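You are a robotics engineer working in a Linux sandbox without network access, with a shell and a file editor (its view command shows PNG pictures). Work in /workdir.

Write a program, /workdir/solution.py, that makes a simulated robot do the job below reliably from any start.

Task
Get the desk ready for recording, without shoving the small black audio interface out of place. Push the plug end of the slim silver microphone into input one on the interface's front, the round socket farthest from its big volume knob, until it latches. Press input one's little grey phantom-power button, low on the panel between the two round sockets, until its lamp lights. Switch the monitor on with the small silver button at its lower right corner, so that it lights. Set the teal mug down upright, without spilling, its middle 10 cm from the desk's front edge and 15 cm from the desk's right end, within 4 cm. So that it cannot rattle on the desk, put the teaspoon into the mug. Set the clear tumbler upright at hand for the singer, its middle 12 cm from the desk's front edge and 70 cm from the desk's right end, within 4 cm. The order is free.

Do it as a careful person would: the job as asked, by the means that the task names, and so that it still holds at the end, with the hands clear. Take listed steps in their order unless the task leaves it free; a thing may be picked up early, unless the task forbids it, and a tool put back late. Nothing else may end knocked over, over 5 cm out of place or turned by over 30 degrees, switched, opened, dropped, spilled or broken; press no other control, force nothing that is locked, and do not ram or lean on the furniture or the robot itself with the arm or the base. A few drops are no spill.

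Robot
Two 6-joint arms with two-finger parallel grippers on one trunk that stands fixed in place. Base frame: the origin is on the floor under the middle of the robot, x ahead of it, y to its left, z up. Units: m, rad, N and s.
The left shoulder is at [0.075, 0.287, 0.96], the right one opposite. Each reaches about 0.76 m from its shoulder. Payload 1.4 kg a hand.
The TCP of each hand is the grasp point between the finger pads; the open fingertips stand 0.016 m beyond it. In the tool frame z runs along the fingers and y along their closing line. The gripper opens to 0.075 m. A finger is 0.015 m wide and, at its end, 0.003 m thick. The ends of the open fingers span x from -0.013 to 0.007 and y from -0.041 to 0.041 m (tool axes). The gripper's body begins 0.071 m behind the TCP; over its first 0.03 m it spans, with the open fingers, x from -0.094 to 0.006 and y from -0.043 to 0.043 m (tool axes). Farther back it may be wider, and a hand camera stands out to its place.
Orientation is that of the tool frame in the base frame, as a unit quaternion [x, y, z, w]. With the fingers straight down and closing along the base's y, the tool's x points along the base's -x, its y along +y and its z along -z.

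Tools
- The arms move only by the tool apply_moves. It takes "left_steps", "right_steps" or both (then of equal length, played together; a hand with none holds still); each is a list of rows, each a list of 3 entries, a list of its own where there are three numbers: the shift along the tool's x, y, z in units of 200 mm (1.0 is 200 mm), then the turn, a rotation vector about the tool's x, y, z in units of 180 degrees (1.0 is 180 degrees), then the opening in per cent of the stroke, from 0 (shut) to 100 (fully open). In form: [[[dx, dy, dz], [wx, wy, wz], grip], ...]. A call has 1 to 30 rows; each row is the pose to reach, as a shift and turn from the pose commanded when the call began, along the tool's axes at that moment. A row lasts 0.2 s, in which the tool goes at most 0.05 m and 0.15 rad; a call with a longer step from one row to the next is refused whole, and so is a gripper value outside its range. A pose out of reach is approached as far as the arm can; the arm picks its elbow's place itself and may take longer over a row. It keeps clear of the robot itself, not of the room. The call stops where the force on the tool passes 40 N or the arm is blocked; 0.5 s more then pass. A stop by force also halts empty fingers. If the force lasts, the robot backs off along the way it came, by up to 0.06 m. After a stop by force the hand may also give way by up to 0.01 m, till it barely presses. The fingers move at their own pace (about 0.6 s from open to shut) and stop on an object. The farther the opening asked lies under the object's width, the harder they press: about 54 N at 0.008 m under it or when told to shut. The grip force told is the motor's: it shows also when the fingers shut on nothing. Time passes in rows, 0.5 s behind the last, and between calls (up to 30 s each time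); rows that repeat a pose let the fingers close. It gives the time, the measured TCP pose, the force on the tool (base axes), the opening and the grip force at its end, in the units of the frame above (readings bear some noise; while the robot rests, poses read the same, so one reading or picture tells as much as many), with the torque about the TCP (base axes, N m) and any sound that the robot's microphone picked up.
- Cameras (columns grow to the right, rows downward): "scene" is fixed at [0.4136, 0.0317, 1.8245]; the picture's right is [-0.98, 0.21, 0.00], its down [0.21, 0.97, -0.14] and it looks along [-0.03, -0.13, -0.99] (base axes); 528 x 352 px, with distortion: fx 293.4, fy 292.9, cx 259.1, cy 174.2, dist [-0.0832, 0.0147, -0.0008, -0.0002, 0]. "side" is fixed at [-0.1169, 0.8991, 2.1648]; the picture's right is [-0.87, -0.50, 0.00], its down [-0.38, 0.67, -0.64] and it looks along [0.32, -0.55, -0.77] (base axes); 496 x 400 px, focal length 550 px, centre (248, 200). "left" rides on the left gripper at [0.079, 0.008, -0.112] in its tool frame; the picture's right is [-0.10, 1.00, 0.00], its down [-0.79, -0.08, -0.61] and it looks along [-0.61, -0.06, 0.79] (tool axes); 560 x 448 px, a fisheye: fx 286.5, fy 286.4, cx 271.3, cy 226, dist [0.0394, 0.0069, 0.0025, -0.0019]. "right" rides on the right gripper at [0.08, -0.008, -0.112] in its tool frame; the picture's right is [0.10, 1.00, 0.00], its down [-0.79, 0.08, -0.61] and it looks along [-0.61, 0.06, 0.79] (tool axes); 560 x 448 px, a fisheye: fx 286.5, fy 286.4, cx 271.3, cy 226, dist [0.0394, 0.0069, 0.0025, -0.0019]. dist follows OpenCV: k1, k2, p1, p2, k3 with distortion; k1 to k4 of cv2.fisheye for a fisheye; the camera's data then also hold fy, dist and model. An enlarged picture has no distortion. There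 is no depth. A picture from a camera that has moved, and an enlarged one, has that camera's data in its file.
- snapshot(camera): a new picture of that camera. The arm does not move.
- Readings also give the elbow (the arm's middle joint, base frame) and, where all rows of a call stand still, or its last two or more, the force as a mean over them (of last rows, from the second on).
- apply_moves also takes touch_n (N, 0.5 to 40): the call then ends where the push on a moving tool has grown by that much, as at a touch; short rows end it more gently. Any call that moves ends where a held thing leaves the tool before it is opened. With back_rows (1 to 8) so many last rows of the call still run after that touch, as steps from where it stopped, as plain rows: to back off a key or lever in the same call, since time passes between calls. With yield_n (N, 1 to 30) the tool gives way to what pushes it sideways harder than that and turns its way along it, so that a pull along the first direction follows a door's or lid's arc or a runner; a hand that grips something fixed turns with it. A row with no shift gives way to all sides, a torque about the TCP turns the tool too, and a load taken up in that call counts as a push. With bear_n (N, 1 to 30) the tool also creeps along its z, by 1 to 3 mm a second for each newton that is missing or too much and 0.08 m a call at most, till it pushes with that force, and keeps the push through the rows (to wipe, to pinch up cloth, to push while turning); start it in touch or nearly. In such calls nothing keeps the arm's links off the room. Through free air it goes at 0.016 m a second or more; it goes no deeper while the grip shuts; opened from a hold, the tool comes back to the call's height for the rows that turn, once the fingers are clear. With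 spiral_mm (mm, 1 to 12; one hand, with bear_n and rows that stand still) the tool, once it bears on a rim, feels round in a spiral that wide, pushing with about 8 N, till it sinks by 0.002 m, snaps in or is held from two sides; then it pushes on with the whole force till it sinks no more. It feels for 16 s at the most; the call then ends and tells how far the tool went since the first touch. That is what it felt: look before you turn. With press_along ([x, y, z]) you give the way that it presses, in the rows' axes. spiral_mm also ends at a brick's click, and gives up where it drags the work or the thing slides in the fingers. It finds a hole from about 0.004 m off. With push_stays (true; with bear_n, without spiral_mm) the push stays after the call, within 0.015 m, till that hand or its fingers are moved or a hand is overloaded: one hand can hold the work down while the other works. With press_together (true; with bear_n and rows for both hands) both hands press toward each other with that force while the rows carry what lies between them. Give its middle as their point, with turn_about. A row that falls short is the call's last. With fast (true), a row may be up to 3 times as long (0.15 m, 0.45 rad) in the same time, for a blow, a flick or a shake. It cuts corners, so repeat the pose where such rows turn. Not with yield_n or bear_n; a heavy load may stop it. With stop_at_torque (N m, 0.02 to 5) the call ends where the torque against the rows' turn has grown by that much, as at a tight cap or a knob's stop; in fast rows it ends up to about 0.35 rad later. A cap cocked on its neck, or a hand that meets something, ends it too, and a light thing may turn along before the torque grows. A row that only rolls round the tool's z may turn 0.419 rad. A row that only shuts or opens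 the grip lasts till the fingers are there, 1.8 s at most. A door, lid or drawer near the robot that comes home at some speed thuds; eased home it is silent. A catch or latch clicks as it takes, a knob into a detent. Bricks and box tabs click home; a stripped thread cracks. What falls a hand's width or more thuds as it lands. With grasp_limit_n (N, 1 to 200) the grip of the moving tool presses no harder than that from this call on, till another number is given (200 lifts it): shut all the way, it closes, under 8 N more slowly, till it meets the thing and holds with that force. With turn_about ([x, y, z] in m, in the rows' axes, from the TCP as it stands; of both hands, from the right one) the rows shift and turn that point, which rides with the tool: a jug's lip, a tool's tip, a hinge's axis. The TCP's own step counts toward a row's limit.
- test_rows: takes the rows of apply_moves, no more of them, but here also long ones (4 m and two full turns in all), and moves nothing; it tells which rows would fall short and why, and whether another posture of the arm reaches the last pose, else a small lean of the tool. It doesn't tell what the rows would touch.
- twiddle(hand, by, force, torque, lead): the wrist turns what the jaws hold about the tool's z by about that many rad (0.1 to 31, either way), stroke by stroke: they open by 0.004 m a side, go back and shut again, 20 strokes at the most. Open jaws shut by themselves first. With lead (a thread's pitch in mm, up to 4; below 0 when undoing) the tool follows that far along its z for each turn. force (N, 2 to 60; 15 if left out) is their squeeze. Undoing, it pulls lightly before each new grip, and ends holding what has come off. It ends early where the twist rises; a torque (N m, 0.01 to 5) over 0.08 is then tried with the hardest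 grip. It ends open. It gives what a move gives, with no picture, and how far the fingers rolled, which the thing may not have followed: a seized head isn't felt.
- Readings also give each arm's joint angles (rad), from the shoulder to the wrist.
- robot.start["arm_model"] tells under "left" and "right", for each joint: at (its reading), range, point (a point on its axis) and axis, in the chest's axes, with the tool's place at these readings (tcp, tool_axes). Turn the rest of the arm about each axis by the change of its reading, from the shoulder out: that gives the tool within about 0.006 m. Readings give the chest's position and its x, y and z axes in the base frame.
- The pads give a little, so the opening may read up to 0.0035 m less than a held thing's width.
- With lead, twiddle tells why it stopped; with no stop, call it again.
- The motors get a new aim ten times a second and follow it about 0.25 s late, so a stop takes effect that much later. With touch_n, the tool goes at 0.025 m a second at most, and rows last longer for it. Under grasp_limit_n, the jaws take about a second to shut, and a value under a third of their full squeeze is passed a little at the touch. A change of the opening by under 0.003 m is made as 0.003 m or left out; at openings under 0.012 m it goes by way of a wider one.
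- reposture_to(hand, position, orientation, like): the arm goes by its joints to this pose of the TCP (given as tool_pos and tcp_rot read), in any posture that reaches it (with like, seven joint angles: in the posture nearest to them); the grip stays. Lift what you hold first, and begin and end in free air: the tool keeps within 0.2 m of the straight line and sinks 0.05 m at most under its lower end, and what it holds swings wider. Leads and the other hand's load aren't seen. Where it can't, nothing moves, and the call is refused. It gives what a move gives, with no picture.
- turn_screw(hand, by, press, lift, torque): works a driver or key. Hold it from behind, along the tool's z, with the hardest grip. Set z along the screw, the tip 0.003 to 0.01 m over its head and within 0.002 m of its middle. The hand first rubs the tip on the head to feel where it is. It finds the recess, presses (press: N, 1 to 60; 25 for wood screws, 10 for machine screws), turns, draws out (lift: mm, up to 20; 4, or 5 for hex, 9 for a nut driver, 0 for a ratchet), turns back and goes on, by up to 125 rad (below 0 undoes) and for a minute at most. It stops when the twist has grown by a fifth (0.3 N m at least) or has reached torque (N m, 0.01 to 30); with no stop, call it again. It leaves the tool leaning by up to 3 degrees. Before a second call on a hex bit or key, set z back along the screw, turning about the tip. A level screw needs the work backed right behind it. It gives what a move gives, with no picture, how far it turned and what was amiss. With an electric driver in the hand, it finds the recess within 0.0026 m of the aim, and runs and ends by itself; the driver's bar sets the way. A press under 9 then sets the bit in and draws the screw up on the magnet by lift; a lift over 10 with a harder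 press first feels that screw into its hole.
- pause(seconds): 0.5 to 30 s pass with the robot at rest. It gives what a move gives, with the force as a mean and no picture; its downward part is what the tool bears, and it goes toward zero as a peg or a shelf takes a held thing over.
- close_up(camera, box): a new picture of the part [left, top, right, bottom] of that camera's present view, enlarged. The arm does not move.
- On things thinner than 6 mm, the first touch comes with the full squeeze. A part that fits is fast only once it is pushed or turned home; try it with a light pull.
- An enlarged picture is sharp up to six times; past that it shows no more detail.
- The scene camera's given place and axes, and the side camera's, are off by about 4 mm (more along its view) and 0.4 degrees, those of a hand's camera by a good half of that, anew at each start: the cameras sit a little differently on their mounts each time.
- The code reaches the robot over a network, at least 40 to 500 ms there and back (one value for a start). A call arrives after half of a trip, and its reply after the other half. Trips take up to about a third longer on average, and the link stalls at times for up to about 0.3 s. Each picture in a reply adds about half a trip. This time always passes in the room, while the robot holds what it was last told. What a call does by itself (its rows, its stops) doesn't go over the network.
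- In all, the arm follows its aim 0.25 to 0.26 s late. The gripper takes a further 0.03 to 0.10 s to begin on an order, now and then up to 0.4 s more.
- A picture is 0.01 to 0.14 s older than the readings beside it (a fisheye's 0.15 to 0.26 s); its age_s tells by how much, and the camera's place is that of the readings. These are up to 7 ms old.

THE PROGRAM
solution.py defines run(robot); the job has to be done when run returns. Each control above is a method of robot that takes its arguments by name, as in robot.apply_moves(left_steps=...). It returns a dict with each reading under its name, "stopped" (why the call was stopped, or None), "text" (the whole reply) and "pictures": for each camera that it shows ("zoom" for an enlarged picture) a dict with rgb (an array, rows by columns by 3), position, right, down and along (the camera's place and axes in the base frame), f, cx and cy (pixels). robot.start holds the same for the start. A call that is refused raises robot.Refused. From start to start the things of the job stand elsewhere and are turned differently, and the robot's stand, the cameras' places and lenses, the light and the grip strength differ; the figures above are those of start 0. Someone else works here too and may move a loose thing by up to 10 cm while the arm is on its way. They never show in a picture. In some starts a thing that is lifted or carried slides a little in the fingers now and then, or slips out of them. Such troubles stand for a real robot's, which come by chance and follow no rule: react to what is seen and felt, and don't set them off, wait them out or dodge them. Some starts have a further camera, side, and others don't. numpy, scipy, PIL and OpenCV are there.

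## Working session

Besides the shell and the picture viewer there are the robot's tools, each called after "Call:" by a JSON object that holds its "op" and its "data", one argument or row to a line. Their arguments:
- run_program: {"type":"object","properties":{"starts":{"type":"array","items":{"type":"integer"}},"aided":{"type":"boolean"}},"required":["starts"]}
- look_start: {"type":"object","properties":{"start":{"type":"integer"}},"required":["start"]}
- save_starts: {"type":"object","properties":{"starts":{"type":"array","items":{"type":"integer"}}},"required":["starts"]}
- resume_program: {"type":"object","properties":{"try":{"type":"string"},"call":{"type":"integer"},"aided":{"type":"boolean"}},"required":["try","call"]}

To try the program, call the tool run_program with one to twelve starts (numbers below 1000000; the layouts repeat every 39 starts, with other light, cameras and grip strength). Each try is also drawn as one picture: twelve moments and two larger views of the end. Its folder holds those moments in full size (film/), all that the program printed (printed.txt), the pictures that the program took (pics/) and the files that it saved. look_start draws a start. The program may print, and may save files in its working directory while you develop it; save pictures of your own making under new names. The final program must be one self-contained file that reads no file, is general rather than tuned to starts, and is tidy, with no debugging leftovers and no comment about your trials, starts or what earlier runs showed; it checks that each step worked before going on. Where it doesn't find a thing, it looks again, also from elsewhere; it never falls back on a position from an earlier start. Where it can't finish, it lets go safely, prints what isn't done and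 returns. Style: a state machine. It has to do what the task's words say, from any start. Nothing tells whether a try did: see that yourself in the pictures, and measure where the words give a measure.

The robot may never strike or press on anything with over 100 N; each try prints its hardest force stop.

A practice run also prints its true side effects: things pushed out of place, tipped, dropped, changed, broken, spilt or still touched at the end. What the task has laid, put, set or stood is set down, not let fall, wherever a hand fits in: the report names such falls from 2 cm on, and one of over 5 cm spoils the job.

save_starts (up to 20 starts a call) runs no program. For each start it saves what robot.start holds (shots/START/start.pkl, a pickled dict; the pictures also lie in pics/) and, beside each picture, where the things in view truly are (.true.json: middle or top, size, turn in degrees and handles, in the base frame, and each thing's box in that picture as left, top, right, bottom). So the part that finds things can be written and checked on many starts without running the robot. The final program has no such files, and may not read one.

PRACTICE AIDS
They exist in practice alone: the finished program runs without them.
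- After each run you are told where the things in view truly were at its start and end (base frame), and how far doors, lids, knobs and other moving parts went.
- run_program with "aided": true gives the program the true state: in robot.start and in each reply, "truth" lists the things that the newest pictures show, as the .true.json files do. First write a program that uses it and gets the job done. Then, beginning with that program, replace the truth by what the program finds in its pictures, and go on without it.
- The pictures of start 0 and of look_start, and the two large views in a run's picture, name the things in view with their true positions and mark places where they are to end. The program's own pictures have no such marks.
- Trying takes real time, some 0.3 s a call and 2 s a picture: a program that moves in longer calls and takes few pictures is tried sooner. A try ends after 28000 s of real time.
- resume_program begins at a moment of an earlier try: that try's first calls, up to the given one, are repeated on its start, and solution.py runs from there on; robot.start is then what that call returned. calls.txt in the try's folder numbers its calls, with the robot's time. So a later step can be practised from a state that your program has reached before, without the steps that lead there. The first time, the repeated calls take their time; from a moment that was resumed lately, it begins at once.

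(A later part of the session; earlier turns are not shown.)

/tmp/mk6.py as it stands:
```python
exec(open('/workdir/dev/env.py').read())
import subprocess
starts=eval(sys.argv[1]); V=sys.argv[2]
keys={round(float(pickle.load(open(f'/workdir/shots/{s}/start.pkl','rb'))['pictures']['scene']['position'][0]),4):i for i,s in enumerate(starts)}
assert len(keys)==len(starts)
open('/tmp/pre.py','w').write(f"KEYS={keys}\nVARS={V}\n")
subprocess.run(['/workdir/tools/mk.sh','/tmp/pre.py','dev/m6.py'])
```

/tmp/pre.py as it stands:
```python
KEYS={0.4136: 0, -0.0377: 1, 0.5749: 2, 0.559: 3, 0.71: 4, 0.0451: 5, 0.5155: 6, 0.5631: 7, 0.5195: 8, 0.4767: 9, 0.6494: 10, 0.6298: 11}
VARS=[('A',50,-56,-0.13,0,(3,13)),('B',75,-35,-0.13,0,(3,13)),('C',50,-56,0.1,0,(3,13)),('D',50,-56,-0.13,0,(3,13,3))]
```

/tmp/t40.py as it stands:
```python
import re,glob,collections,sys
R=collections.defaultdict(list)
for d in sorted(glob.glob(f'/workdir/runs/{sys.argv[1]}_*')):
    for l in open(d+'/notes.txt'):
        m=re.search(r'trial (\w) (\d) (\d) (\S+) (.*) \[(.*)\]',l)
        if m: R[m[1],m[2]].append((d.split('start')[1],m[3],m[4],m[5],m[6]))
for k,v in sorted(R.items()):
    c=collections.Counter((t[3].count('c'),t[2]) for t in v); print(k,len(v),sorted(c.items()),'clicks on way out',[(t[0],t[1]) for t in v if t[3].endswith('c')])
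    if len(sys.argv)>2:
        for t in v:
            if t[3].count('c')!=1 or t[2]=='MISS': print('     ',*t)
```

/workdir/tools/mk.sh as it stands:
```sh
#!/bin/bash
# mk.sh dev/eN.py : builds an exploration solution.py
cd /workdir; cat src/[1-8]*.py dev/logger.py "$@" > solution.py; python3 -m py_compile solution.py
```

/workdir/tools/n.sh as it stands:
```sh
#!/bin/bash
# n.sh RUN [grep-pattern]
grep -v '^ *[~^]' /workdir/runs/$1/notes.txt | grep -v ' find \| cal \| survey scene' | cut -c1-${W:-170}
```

```bash
cd /workdir; W=150 tools/n.sh 062_start237 | awk '/== plug_in/{f=1} f' | grep -v "realign\|== choose\|  line" | head -64; cat dev/h1.py
```

```text
#152 t262 == plug_in
#156 t271 mic [ 6.3 -6.  3. ] [ 9.6 -0.8 1.2]
#160 t280 grip [-0.058 0.263 -0.492] [ 9.8 -1.3 1.1]
#163 t283 held microphone 0.8 [ 0.918 -0.019 -1.328] [-2. -1. -0.] 0.0183
#165 t288 plug [-28.8 12.7 29.5] [ 2. 0. -0.] 0.863 <box [0.549, -0.056, 0.751] y-85.0 t90>
#167 t291 plug [ 0.1 0.8 14.8] [ 0. -2. 1.] 0.883 <box [0.549, -0.056, 0.751] y-85.0 t90>
#172 t299 plug [2.7 1.2 6.1] [ 0. 1. -0.] 0.903 <box [0.549, -0.056, 0.751] y-85.0 t90>
#174 t303   aim [-0.5 0. ] [ 0.3 0.2 -2.8]
#176 t305 plug [ 0.8 2.3 -8.8] [-1. -1. 1.] 0.801 <box [0.549, -0.056, 0.751] y-85.0 t90>
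#177 t308 push 4
#178 t308 plug [ 0.5 3. -8.3] [-1. -0. 0.] 0.812 <box [0.549, -0.056, 0.751] y-85.0 t90>
#178 t308 slid 1.18
#179 t310 push 5
#180 t310 plug [ 0.4 3.2 -8.4] [ 0. 0. -0.] 0.801 <box [0.549, -0.056, 0.751] y-86.0 t90>
#180 t310 slid 1.88
#181 t313 push 6
#182 t313 plug [-0.1 3.6 -8.4] [-0. -1. 3.] 0.809 <box [0.552, -0.055, 0.751] y-88.0 t90>
#182 t313 slid 8.11
#183 t315 push 7
#184 t315 plug [-0.6 3.7 -8.2] [ 0. -1. 4.] 0.859 <box [0.557, -0.052, 0.751] y-91.0 t90>
#184 t315 slid 17.1
#187 t321 plug [ -2.7 -11.4 10. ] [ 2. 5. -1.] 0.877 <box [0.557, -0.052, 0.751] y-91.0 t90>
#200 t343 SETBACK the plug has not latched
#200 t343 == recover
#200 t343 == look_past_hand
#206 t353 == plug_in
#209 t362 mic [ 2.6 -5.  2.6] [10.2 -0.8 0.3]
#213 t371 grip [-0.717 -0.263 -0.181] [ 7.2 -1.4 0.4]
#216 t374 held microphone 0.818 [ 0.304 -0.37 -0.571] [-0. -1. -0.] 0.0183
#218 t378 plug [-12.4 12.1 41.2] [2. 0. 5.] 0.905 <box [0.557, -0.052, 0.751] y-91.0 t90>
#220 t381 plug [ 3.5 -0.6 18.1] [1. 0. 0.] 0.846 <box [0.557, -0.052, 0.751] y-91.0 t90>
#223 t386 plug [1.3 2.1 2.6] [-1. -1. 0.] 0.883 <box [0.557, -0.052, 0.751] y-91.0 t90>
#225 t390   aim [-0.5 0. ] [ 0.4 -0.4 -1.8]
#227 t392 plug [ 0.  4.3 -8.3] [-2. -3. 1.] 0.869 <box [0.557, -0.052, 0.751] y-91.0 t90>
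#228 t394 push 4
#229 t394 plug [-0.2 3.7 -8.1] [-1. -0. 0.] 0.875 <box [0.557, -0.052, 0.751] y-91.0 t90>
#229 t394 slid 0.924
#230 t397 push 5
#231 t397 plug [-0.2 3.4 -8.5] [-1. 0. 0.] 0.863 <box [0.557, -0.052, 0.751] y-91.0 t90>
#231 t397 slid 1.93
#232 t399 push 6
#233 t399 plug [-0.3 3.6 -8.2] [-0. -0. 0.] 0.881 <box [0.557, -0.052, 0.751] y-91.0 t90>
#233 t399 slid 2.33
#234 t402 push 7
#235 t402 plug [-0.4 3.6 -8. ] [ 0. -0. 0.] 0.863 <box [0.557, -0.052, 0.751] y-91.0 t90>
#235 t402 slid 3.03
#236 t404 push 8
#237 t404 plug [-1.5 4. -8.4] [-0. -2. 5.] 0.866 <box [0.563, -0.05, 0.751] y-94.0 t90>
#237 t404 slid 13.4
#238 t407 push 9
#239 t407 plug [-1.6 4.2 -8.2] [-0. -2. 5.] 0.878 <box [0.568, -0.047, 0.751] y-98.0 t90>
#239 t407 slid 23.3
#242 t414 plug [-2.3 -9.9 18.1] [ 2. 7. -2.] 0.844 <box [0.568, -0.047, 0.751] y-98.0 t90>
#254 t433 SETBACK the plug has not latched
#254 t433 == recover
#254 t433 == look_past_hand
#260 t442 == plug_in
#263 t452 mic [ 0.6 -2.7 2.5] [ 8.6 -0.9 -0.2]
#267 t460 grip [ 0.616 -0.454 0.343] [ 9.8 -1.4 -0. ]
#270 t464 held microphone 0.853 [ 1.5 -0.9 -0.8] [ 0. -1. -0.] 0.0183
#272 t468 plug [ 8.8 11.3 64.1] [ 2. 1. 12.] 0.839 <box [0.568, -0.047, 0.751] y-98.0 t90>
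#274 t472 plug [ 5.  0.8 23. ] [-0. 1. -0.] 0.891 <box [0.568, -0.047, 0.751] y-98.0 t90>
#277 t476 plug [0.8 0.5 4.1] [-0. -0. 0.] 0.904 <box [0.568, -0.047, 0.751] y-98.0 t90>
#279 t480   aim [-0.5 0. ] [-0.4 -0.7 -4.8]
exec(open('dev/p1.py').read().split("if __name__")[0])
from scipy.spatial import cKDTree, ConvexHull
def hull_pts(P,step=0.006):
    H=ConvexHull(P); out=[]
    for s in H.simplices:
        a,b,c=P[s]; n=int(max(np.linalg.norm(b-a),np.linalg.norm(c-a),np.linalg.norm(c-b))/step)+1
        out+=[a+(b-a)*i/n+(c-a)*j/n for i in range(n+1) for j in range(n+1-i)]
    out=np.array(out); _,i=np.unique(np.round(out/0.004),axis=0,return_index=True); return out[i]
def boxp(x,y,z): return np.array(list(product(x,y,z)))/1000
def cyl(x,r,z): return np.array([[x+r*np.cos(a),r*np.sin(a),h] for a in np.linspace(0,6.28,13) for h in z])/1000
PIECES={'rail':hull_pts(boxp((-94,6),(-43,43),(-101,-71))),'motor':hull_pts(cyl(-44,31,(-101,-160))),'wrist':hull_pts(cyl(-48,52,(-175,-230))),
 'cam':hull_pts(np.vstack([boxp((78,104),(-20,20),(-133,-115)),boxp((0,10),(-8,8),(-135,-125))]))}
_F={}
def shape(op):
    op=round(op,3)
    if op not in _F:
        f=hull_pts(np.vstack([BLADE,BLADE*[1,0,1]])+[0,op/2,0]); _F[op]={**PIECES,'fing':np.vstack([f,f*[1,-1,1]])}
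        d=_F[op]; names=np.concatenate([[k]*len(v) for k,v in d.items()]); P=np.vstack(list(d.values())); _F[op]=(P,names,cKDTree(P))
    return _F[op]
def gap(A,opa,B,opb):
    Pa,na,Ta=shape(opa); Pb,nb,_=shape(opb); d,i=Ta.query((A.inverse()@B)(Pb),distance_upper_bound=0.15); j=d.argmin()
    return (round(d[j]*1e3),na[i[j]]+'-'+nb[j]) if np.isfinite(d[j]) else (150,'')
def replay(run):
    L=log(run); aim={s:tool_of(L[0][2],s) for s in('left','right')}
    for i,(n,k,r) in enumerate(L):
        if n=='reposture_to' and 'refused' not in r: aim[k['hand']]=Pose(k['position'],Rotation.from_quat(k['orientation']).as_matrix())
        if n=='apply_moves' and 'refused' not in r:
            s='left' if 'left_steps' in k else 'right'; rows=k[s+'_steps']; m=re.search(r"out of reach.*?row (\d+)", r["text"]); row=rows[int(m[1])-1 if m else -1]
            aim[s]=aim[s]@Pose(np.array(row[0])*0.2,turn(np.array(row[1])*np.pi))
            yield i,s,dict(aim),r,bool(m)
            if r['stopped']: aim={s:tool_of(r,s) for s in aim}
if __name__=='__main__':
  for run,rg in (('035_start1',(150,156)),('035_start1',(208,222)),('035_start9',(254,268))):
    for i,s,aim,r,m in replay(run):
        if rg[0]<=i<=rg[1]:
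            l,rr=tool_of(r,'left'),tool_of(r,'right'); o=r['left_gripper_width']
            print(i,s[0],'X' if m else ' ','rr',gap(l,o,rr,0),'Lc-Rr',gap(aim['left'],o,rr,0),'Lr-Rc',gap(l,o,aim['right'],0),'cc',gap(aim['left'],o,aim['right'],0),np.round(aim['right'].gap(rr),2))
```

```bash
cd /workdir; for d in runs/062_*; do echo -n "$(basename $d) "; grep -E " gap \[| press [0-9]|click" $d/notes.txt | sed -E "s/^#[0-9]+ t[0-9]+ +//; s/<box.*//; s/\['stroke', 'press', '(press_ph|switch_mon).*/\1/; s/press 3.2 //; s/! //; s/click/c/g" | tr '\n' ' ' | sed 's/gap/\n    gap/g'; echo; done
```

```text
062_start235 
    gap [ 3.1 -0.8 19. ] c  press_ph [-1.3 0.2 -2.1]  
    gap [-1. -0.5 27.6] c  switch_mon [-1.4 0.1 -2.2]  
062_start236 
    gap [ 1.1 0.2 13.5] c  press_ph [-0.7 1.2 -2.4]  
    gap [-0.5 1.1 28. ] c  switch_mon [-1.155 -0.687 -0.57 ]  
062_start237 
    gap [ 0.4 -0.7 14.3] c, c  press_ph [-0.3 0.9 -2.7]  
    gap [-0.4 0.5 13.2] c, c  press_ph [-0.2 1.4 -3. ]  
    gap [ 1.2 4.6 12.4] c  press_ph [-0.8 0.4 -2.4]  
    gap [ 0.6 -1.4 26.5] c  switch_mon [-1.2 1.8 -1.5]  
062_start238 
    gap [ 0.7 0.7 12.2] c  press_ph [-0.  0.8 -2.3]  
    gap [-0.3 -0.1 28.3] c  switch_mon [-0.553 0.695 -1.453]  
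062_start239 
    gap [ 0.4 -1.5 13.5] c, c  press_ph [ 0.6 1.3 -1.6]  
    gap [ 1.5 1.3 11.8] c  press_ph [-0.6 1. -2.1]  
    gap [-0. -1.5 28.4] c  switch_mon [-1.5 -0.4 -1.7]  
062_start245 
    gap [ 0.5 -0.3 11.7] c  press_ph [-0.2 3.3 -3.1]  
    gap [-0.9 0.7 27.4] [-0.3 3.3 -2.5]  c  switch_mon press 4.7 [-0.6 3.4 -3.3]  
062_start252 
    gap [ 2.5 2.3 12.2] c  press_ph [-1.5 0.8 -2.3]  
    gap [-2.8 0.5 29.3] c  switch_mon [ 0.907 -0.434 -0.464]  
062_start253 
    gap [-0.3 -0.2 12.5] c  press_ph [-2. -0. -2.5]  
    gap [-0.5 -1.2 26.9] c  switch_mon [-1.  1.8 -2.2]  
062_start256 
    gap [ 0.1 -1.4 12.9] c, c  press_ph [-1.2 2. -3. ]  
    gap [-0.  0.1 13.4] c, c  press_ph [-2.2 -0.1 -2.1]  
    gap [-0.4 -1.5 14.2] c  press_ph [-0.7 1.7 -2.8]  
    gap [-3.7 0.4 27.6] c  switch_mon [ 0.515 0.168 -0.543]  
062_start267 
    gap [ 0.8 0.2 12.2] c  press_ph [-0.8 0.5 -2.6]  
    gap [-2.3 1.2 27.4] c, c, c  switch_mon [ 1. 2. -2.]  
062_start268 
    gap [ 1.1 0.7 12.7] c  press_ph [-0.9 1.6 -2.3]  
    gap [-0.1 0.7 27.9] c, c  switch_mon [-0.8 1. -1.6]  
    gap [ 1.3 -0.4 27.3] c  switch_mon [-1.2 0.4 -1.8]  
062_start271 
    gap [ 0.9 1.2 12.3] c  press_ph [-0.5 0.6 -2.4]  
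    gap [-2.5 -1.1 28.2] c  switch_mon [ 0.2 1.1 -1.6]  
```

```bash
cd /workdir; python3 /tmp/t40.py 054; python3 /tmp/t40.py 053; ls runs/054_start0 dev; grep -n "def stroke" -A22 dev/m4.py dev/m3.py 2>/dev/null | cut -c1-230 | head -70
```

```text
('M', '0') 40 [((0, 'ok'), 3), ((1, 'MISS'), 3), ((1, 'ok'), 30), ((2, 'MISS'), 1), ((2, 'ok'), 3)] clicks on way out []
('M', '1') 40 [((0, 'MISS'), 3), ((0, 'ok'), 2), ((1, 'MISS'), 3), ((1, 'ok'), 29), ((2, 'ok'), 3)] clicks on way out []
('M', '2') 40 [((0, 'MISS'), 1), ((0, 'ok'), 7), ((1, 'MISS'), 2), ((1, 'ok'), 21), ((2, 'MISS'), 8), ((2, 'ok'), 1)] clicks on way out []
('M', '3') 40 [((0, 'MISS'), 2), ((0, 'ok'), 1), ((1, 'MISS'), 2), ((1, 'ok'), 31), ((2, 'MISS'), 3), ((2, 'ok'), 1)] clicks on way out []
('P', '0') 72 [((0, '-'), 1), ((1, '-'), 45), ((2, '-'), 24), ((3, '-'), 1), ((4, '-'), 1)] clicks on way out []
('P', '1') 72 [((1, '-'), 59), ((2, '-'), 13)] clicks on way out []
('P', '2') 72 [((1, '-'), 59), ((2, '-'), 12), ((4, '-'), 1)] clicks on way out []
('P', '3') 72 [((1, '-'), 63), ((2, '-'), 8), ((3, '-'), 1)] clicks on way out []
('M', '0') 40 [((1, 'MISS'), 5), ((1, 'ok'), 28), ((2, 'MISS'), 4), ((2, 'ok'), 2), ((3, 'MISS'), 1)] clicks on way out []
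('M', '1') 40 [((0, 'MISS'), 3), ((0, 'ok'), 1), ((1, 'MISS'), 8), ((1, 'ok'), 25), ((2, 'MISS'), 3)] clicks on way out [('1', '0'), ('6', '0')]
('M', '2') 40 [((0, 'MISS'), 5), ((0, 'ok'), 1), ((1, 'MISS'), 7), ((1, 'ok'), 12), ((2, 'MISS'), 7), ((2, 'ok'), 4), ((3, 'MISS'), 2), ((3, 'ok'), 1), ((4, 'MISS'), 1)] clicks on way out []
('M', '3') 40 [((0, 'MISS'), 1), ((0, 'ok'), 2), ((1, 'MISS'), 10), ((1, 'ok'), 25), ((2, 'MISS'), 1), ((2, 'ok'), 1)] clicks on way out [('26', '0'), ('6', '0'), ('6', '0')]
('P', '0') 41 [((1, '-'), 25), ((2, '-'), 12), ((3, '-'), 4)] clicks on way out []
('P', '1') 41 [((1, '-'), 32), ((2, '-'), 8), ((3, '-'), 1)] clicks on way out []
('P', '2') 41 [((1, '-'), 16), ((2, '-'), 23), ((3, '-'), 1), ((4, '-'), 1)] clicks on way out []
('P', '3') 40 [((1, '-'), 36), ((2, '-'), 4)] clicks on way out []
dev:
V.pkl
V2.pkl
a2.py
a3.py
a4.py
a5.py
aims.py
b1.py
c1.py
core.py
e1.py
e10.py
e11.py
e12.py
e13.py
e14.py
e15.py
e16.py
e17.py
e18.py
e19.py
e2.py
e20.py
e21.py
e22.py
e3.py
e4.py
e5.py
e6.py
e7.py
e8.py
e9.py
env.py
f1.py
f2.py
f3.py
f4.py
fr.py
ft.py
ft2.py
ft3.py
h1.py
h2.py
h3.py
h4.py
h5.py
h6.py
head.txt
jl.py
lay.py
logger.py
m1.py
m2.py
m3.py
m4.py
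m5.py
m6.py
main.py
mon.py
mt.py
o1.py
o2.py
p0.pkl
p1.py
p2.py
p3.py
pan0.py
pan1.py
pan2.py
pm.py
pt.py
reach.py
reach2.py
s1.py
s2.py
s3.py
t.py
x1.py
x2.py

runs/054_start0:
calls.txt
film
film.png
log.pkl
notes.txt
pics
printed.txt
solution.py
dev/m4.py:1:def stroke(rig,arm,f,pose,s):
dev/m4.py-2-    inward=-pose.R[:,2]; tip=f.tip; marks=[]
dev/m4.py-3-    def mark():
dev/m4.py-4-        n=rig.heard.count('click'); rig.heard=''
dev/m4.py-5-        marks.append(f"{(pose.inverse()(arm.pose(tip))-f.face.button)[2]*1e3:.1f}"+'c'*n); return n
dev/m4.py-6-    def aim(gap,force):
dev/m4.py-7-        q=arm.solve(f.at(pose,gap)); return arm.within_range(q+arm.free_lead+arm.chain.give(q,force*inward,f.at(pose,0)(tip)))
dev/m4.py-8-    rig.heard=''; arm.pressing=True
dev/m4.py-9-    if s<3:
dev/m4.py-10-        v=(0.006,0.010,0.016)[s]; c=(aim(0,1)(tip)-aim(0,0)(tip))@inward; free=f.standoff+0.001; total=free+3*c
dev/m4.py-11-        us=np.minimum(np.arange(1,int(total/v/0.2)+4)*v*0.2,total)
dev/m4.py-12-        arm.play([aim(f.standoff-min(u,free),max(u-free,0)/c) for u in us]); mark(); marks[-1]+=f' k{c*1e3:.1f}'.replace('c','')
dev/m4.py-13-    else:
dev/m4.py-14-        arm.lean(0*inward,arm.pose(tip),f.at(pose,0.001),speed=0.02); mark(); arm.pressing=True
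dev/m4.py-15-        arm.play([aim(0.001-0.0022*u,3*u) for u in np.linspace(0,1,6)[1:]]+[aim(-0.0012,3)]*2); mark()
dev/m4.py-16-    at=(pose.inverse()(arm.pose(tip))-f.face.button)*1e3
dev/m4.py-17-    return marks,at,mark
dev/m4.py-18-def back(arm,f,pose,gap):
dev/m4.py-19-    goal=f.at(pose,gap)
dev/m4.py-20-    arm.pressing=False; q=arm.joints; target=arm.solve(goal,q); way=np.where(np.abs(target-q)>0.002,np.sign(target-q),np.sign(arm.way_in))
dev/m4.py-21-    lead=arm.free_lead+(way-np.sign(arm.way_in))*FRICTION_LAG
dev/m4.py-22-    arm.play([arm.within_range(q+(target-q)*u+lead) for u in (0.5,0.85,1,1)]); arm.sliding=way
dev/m4.py-23-def main(robot):
--
dev/m3.py:1:def stroke(rig,arm,f,pose,s,ladder):
dev/m3.py-2-    inward=-pose.R[:,2]; tip=f.tip; marks=[]
dev/m3.py-3-    def mark():
dev/m3.py-4-        n=rig.heard.count('click'); rig.heard=''
dev/m3.py-5-        marks.append(f"{(pose.inverse()(arm.pose(tip))-f.face.button)[2]*1e3:.1f}"+'c'*n); return n
dev/m3.py-6-    def aim(gap,force):
dev/m3.py-7-        q=arm.solve(f.at(pose,gap)); return arm.within_range(q+arm.free_lead+arm.chain.give(q,force*inward,f.at(pose,0)(tip)))
dev/m3.py-8-    rig.heard=''; arm.pressing=True
dev/m3.py-9-    if s==0:
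dev/m3.py-10-        for force in ladder:
dev/m3.py-11-            arm.lean(force*inward,arm.pose(tip),f.at(pose,-0.0012),speed=0.02)
dev/m3.py-12-            if mark():
dev/m3.py-13-                for more in (1,2): arm.lean((force+more)*inward,arm.pose(tip),f.at(pose,-0.0012),speed=0.02); mark()
dev/m3.py-14-                break
dev/m3.py-15-    elif s==1:
dev/m3.py-16-        gaps=list(np.arange(f.standoff-0.003,0.003,-0.003))+list(np.linspace(0.0025,-0.0012,7))
dev/m3.py-17-        arm.play([aim(g,0) for g in gaps]+[aim(-0.0012,x) for x in np.linspace(0.25,3,12)]+[aim(-0.0012,3)]*2); mark()
dev/m3.py-18-    else:
dev/m3.py-19-        arm.lean(0*inward,arm.pose(tip),f.at(pose,0.001),speed=0.02); mark(); arm.pressing=True
dev/m3.py-20-        n=(1,5)[s-2]; arm.play([aim(0.001-0.0022*u,3*u) for u in np.linspace(0,1,n+1)[1:]]+[aim(-0.0012,3)]*2); mark()
dev/m3.py-21-    at=(pose.inverse()(arm.pose(tip))-f.face.button)*1e3
dev/m3.py-22-    return marks,at,mark
dev/m3.py-23-def back(arm,f,pose,brisk):
```

```bash
cd /workdir; wc -l dev/h[2-6].py dev/p1.py; cat dev/h6.py | cut -c1-220; sed -n 1,25p dev/p1.py | cut -c1-200
```

```text
  23 dev/h2.py
  23 dev/h3.py
  17 dev/h4.py
  12 dev/h5.py
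  21 dev/h6.py
  19 dev/p1.py
 115 total
VARIANTS=[(50,-50,0.13,13,0),(30,-58,0.13,13,0),(30,-58,0.13,5,0),(50,-58,0.13,13,1)]
def main(robot):
    v=int(abs(robot.start['pictures']['scene']['position'][0])*1e4+abs(robot.start['pictures']['scene']['position'][1])*1e4)%len(VARIANTS)
    a,n,side,force,again=VARIANTS[v]
    rig,desk=begin(robot,(INTERFACE,)); arm=rig.right; panel=desk.panel()
    spot=panel([a/1e3,0.0215,n/1e3])
    poses=(Pose(spot-R@TIP,R) for R in (tool_turn(*np.radians([yaw,70-0.3*yaw,38])) for yaw in range(80,35,-5)))
    pose=next(p for p in poses if arm.reaches(p.shifted([0.008,0.008,0.045]),p))
    arm.opening=0.0; arm.travel(pose.shifted(0.045*EZ)); arm.glide(pose.shifted(0.03*EZ),speed=0.03,rest=2); arm.touch_down(0.056,0.004)
    B0=np.array(robot.T['audio interface']['centre']); t0=arm.pose(TIP)
    def st(tag):
        rig.close_up('scene',panel([0.12,0,-0.02]),0.12); B,P=robot.T['audio interface'],robot.T.get('headphone plug',{})
        note('st',tag,(np.array(B['centre'])-B0)*1e3,B['yaw'],B['tilt'],'P',(np.array(P.get('centre',B0))-B0)*1e3,P.get('tilt'),'tip',(arm.pose(TIP)-t0)*1e3,rig.reply['right_wrist_force'])
        return B['centre'][2]<0.755
    note('variant',v,VARIANTS[v],bearing(pose.R[:,2])/DEGREE); st('touch')
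    for f in (3,force)+(force,)*again: bear_on_lid(arm,panel,f)
    st('hold')
    for k in range(10):
        rig.call('pause',seconds=30)
        if st(k): break
    arm.relax(); st('relax'); arm.glide(arm.aim.shifted(0.04*EZ),speed=0.06); arm.park(); st('end')
exec(open('dev/env.py').read())
def setup(s):
    st=pickle.load(open(f'shots/{s}/start.pkl','rb'))
    class Rb: start=st
    rig=Rig(Rb); T=layout(s); desk=Desk(); X,Y,_=T['desk front']['top']; desk.corner=level_pose(X-0.13,Y-0.67,0)
    for th in (MUG,TUMBLER,SPOON,MIC,INTERFACE): desk.places[th]=upright(true_pose(T,th),th)
    return rig,desk
def tilt(tool): return (round(np.degrees(np.arcsin(-tool.R[2,0]))),round(np.degrees(np.arcsin(tool.R[2,1]))))
if __name__=='__main__':
  for s in range(39):
    rig,desk=setup(s); t=time.time(); g=dipping_grip(desk,rig.right,desk.places[SPOON])
    if g: o=f"dip {tilt(g)}"
    else:
        p=plan_turning(rig,desk); o="NONE" if p is None else f"turn {p[0].side[0]} {tilt(p[1])} d{flat_distance(p[2].p,desk.places[SPOON].p):.2f} a{np.degrees(p[2].gap(desk.places[SPOON])[1]):.0f} low
    G=handle_grip(-0.038,np.pi,-15,0).inverse(); sw=lambda r: r and round(np.degrees(r[0]-rig.right.outward(desk.places[MUG].p)))
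    m=desk.places[MUG]; d0=sw(plan_dipping(desk,rig.right,G)); sp=desk.places.pop(SPOON)
    pm=plan_vessel(desk,rig.right,MUG,desk.goal(MUG)); desk.places[MUG]=Pose(desk.goal(MUG),m.R); d1=sw(plan_dipping(desk,rig.right,G)); fr=desk.room(SPOON,sp); del desk.places[MIC]
    pt=plan_vessel(desk,rig.left,TUMBLER,desk.goal(TUMBLER))
    print(s,o,'| mug',pm and (tilt(pm[0]),pm[1]),d0,d1,round(fr*1e3),'| tum',pt and (tilt(pt[0]),pt[1]),round(time.time()-t,1))
```

```bash
cd /workdir; ls; wc -l src/*
```

```text
__pycache__
dev
pics
runs
shots
solution.py
src
start0
tools
view
   154 src/10_geometry.py
   395 src/20_arm.py
   191 src/30_faces.py
    37 src/32_fingers.py
    80 src/34_outlines.py
   325 src/36_things.py
    72 src/40_desk.py
   151 src/45_survey.py
   164 src/50_carrying.py
   157 src/55_spoon.py
   141 src/60_buttons.py
   258 src/65_plugging.py
   214 src/80_job.py
     4 src/90_run.py
  2343 total
```

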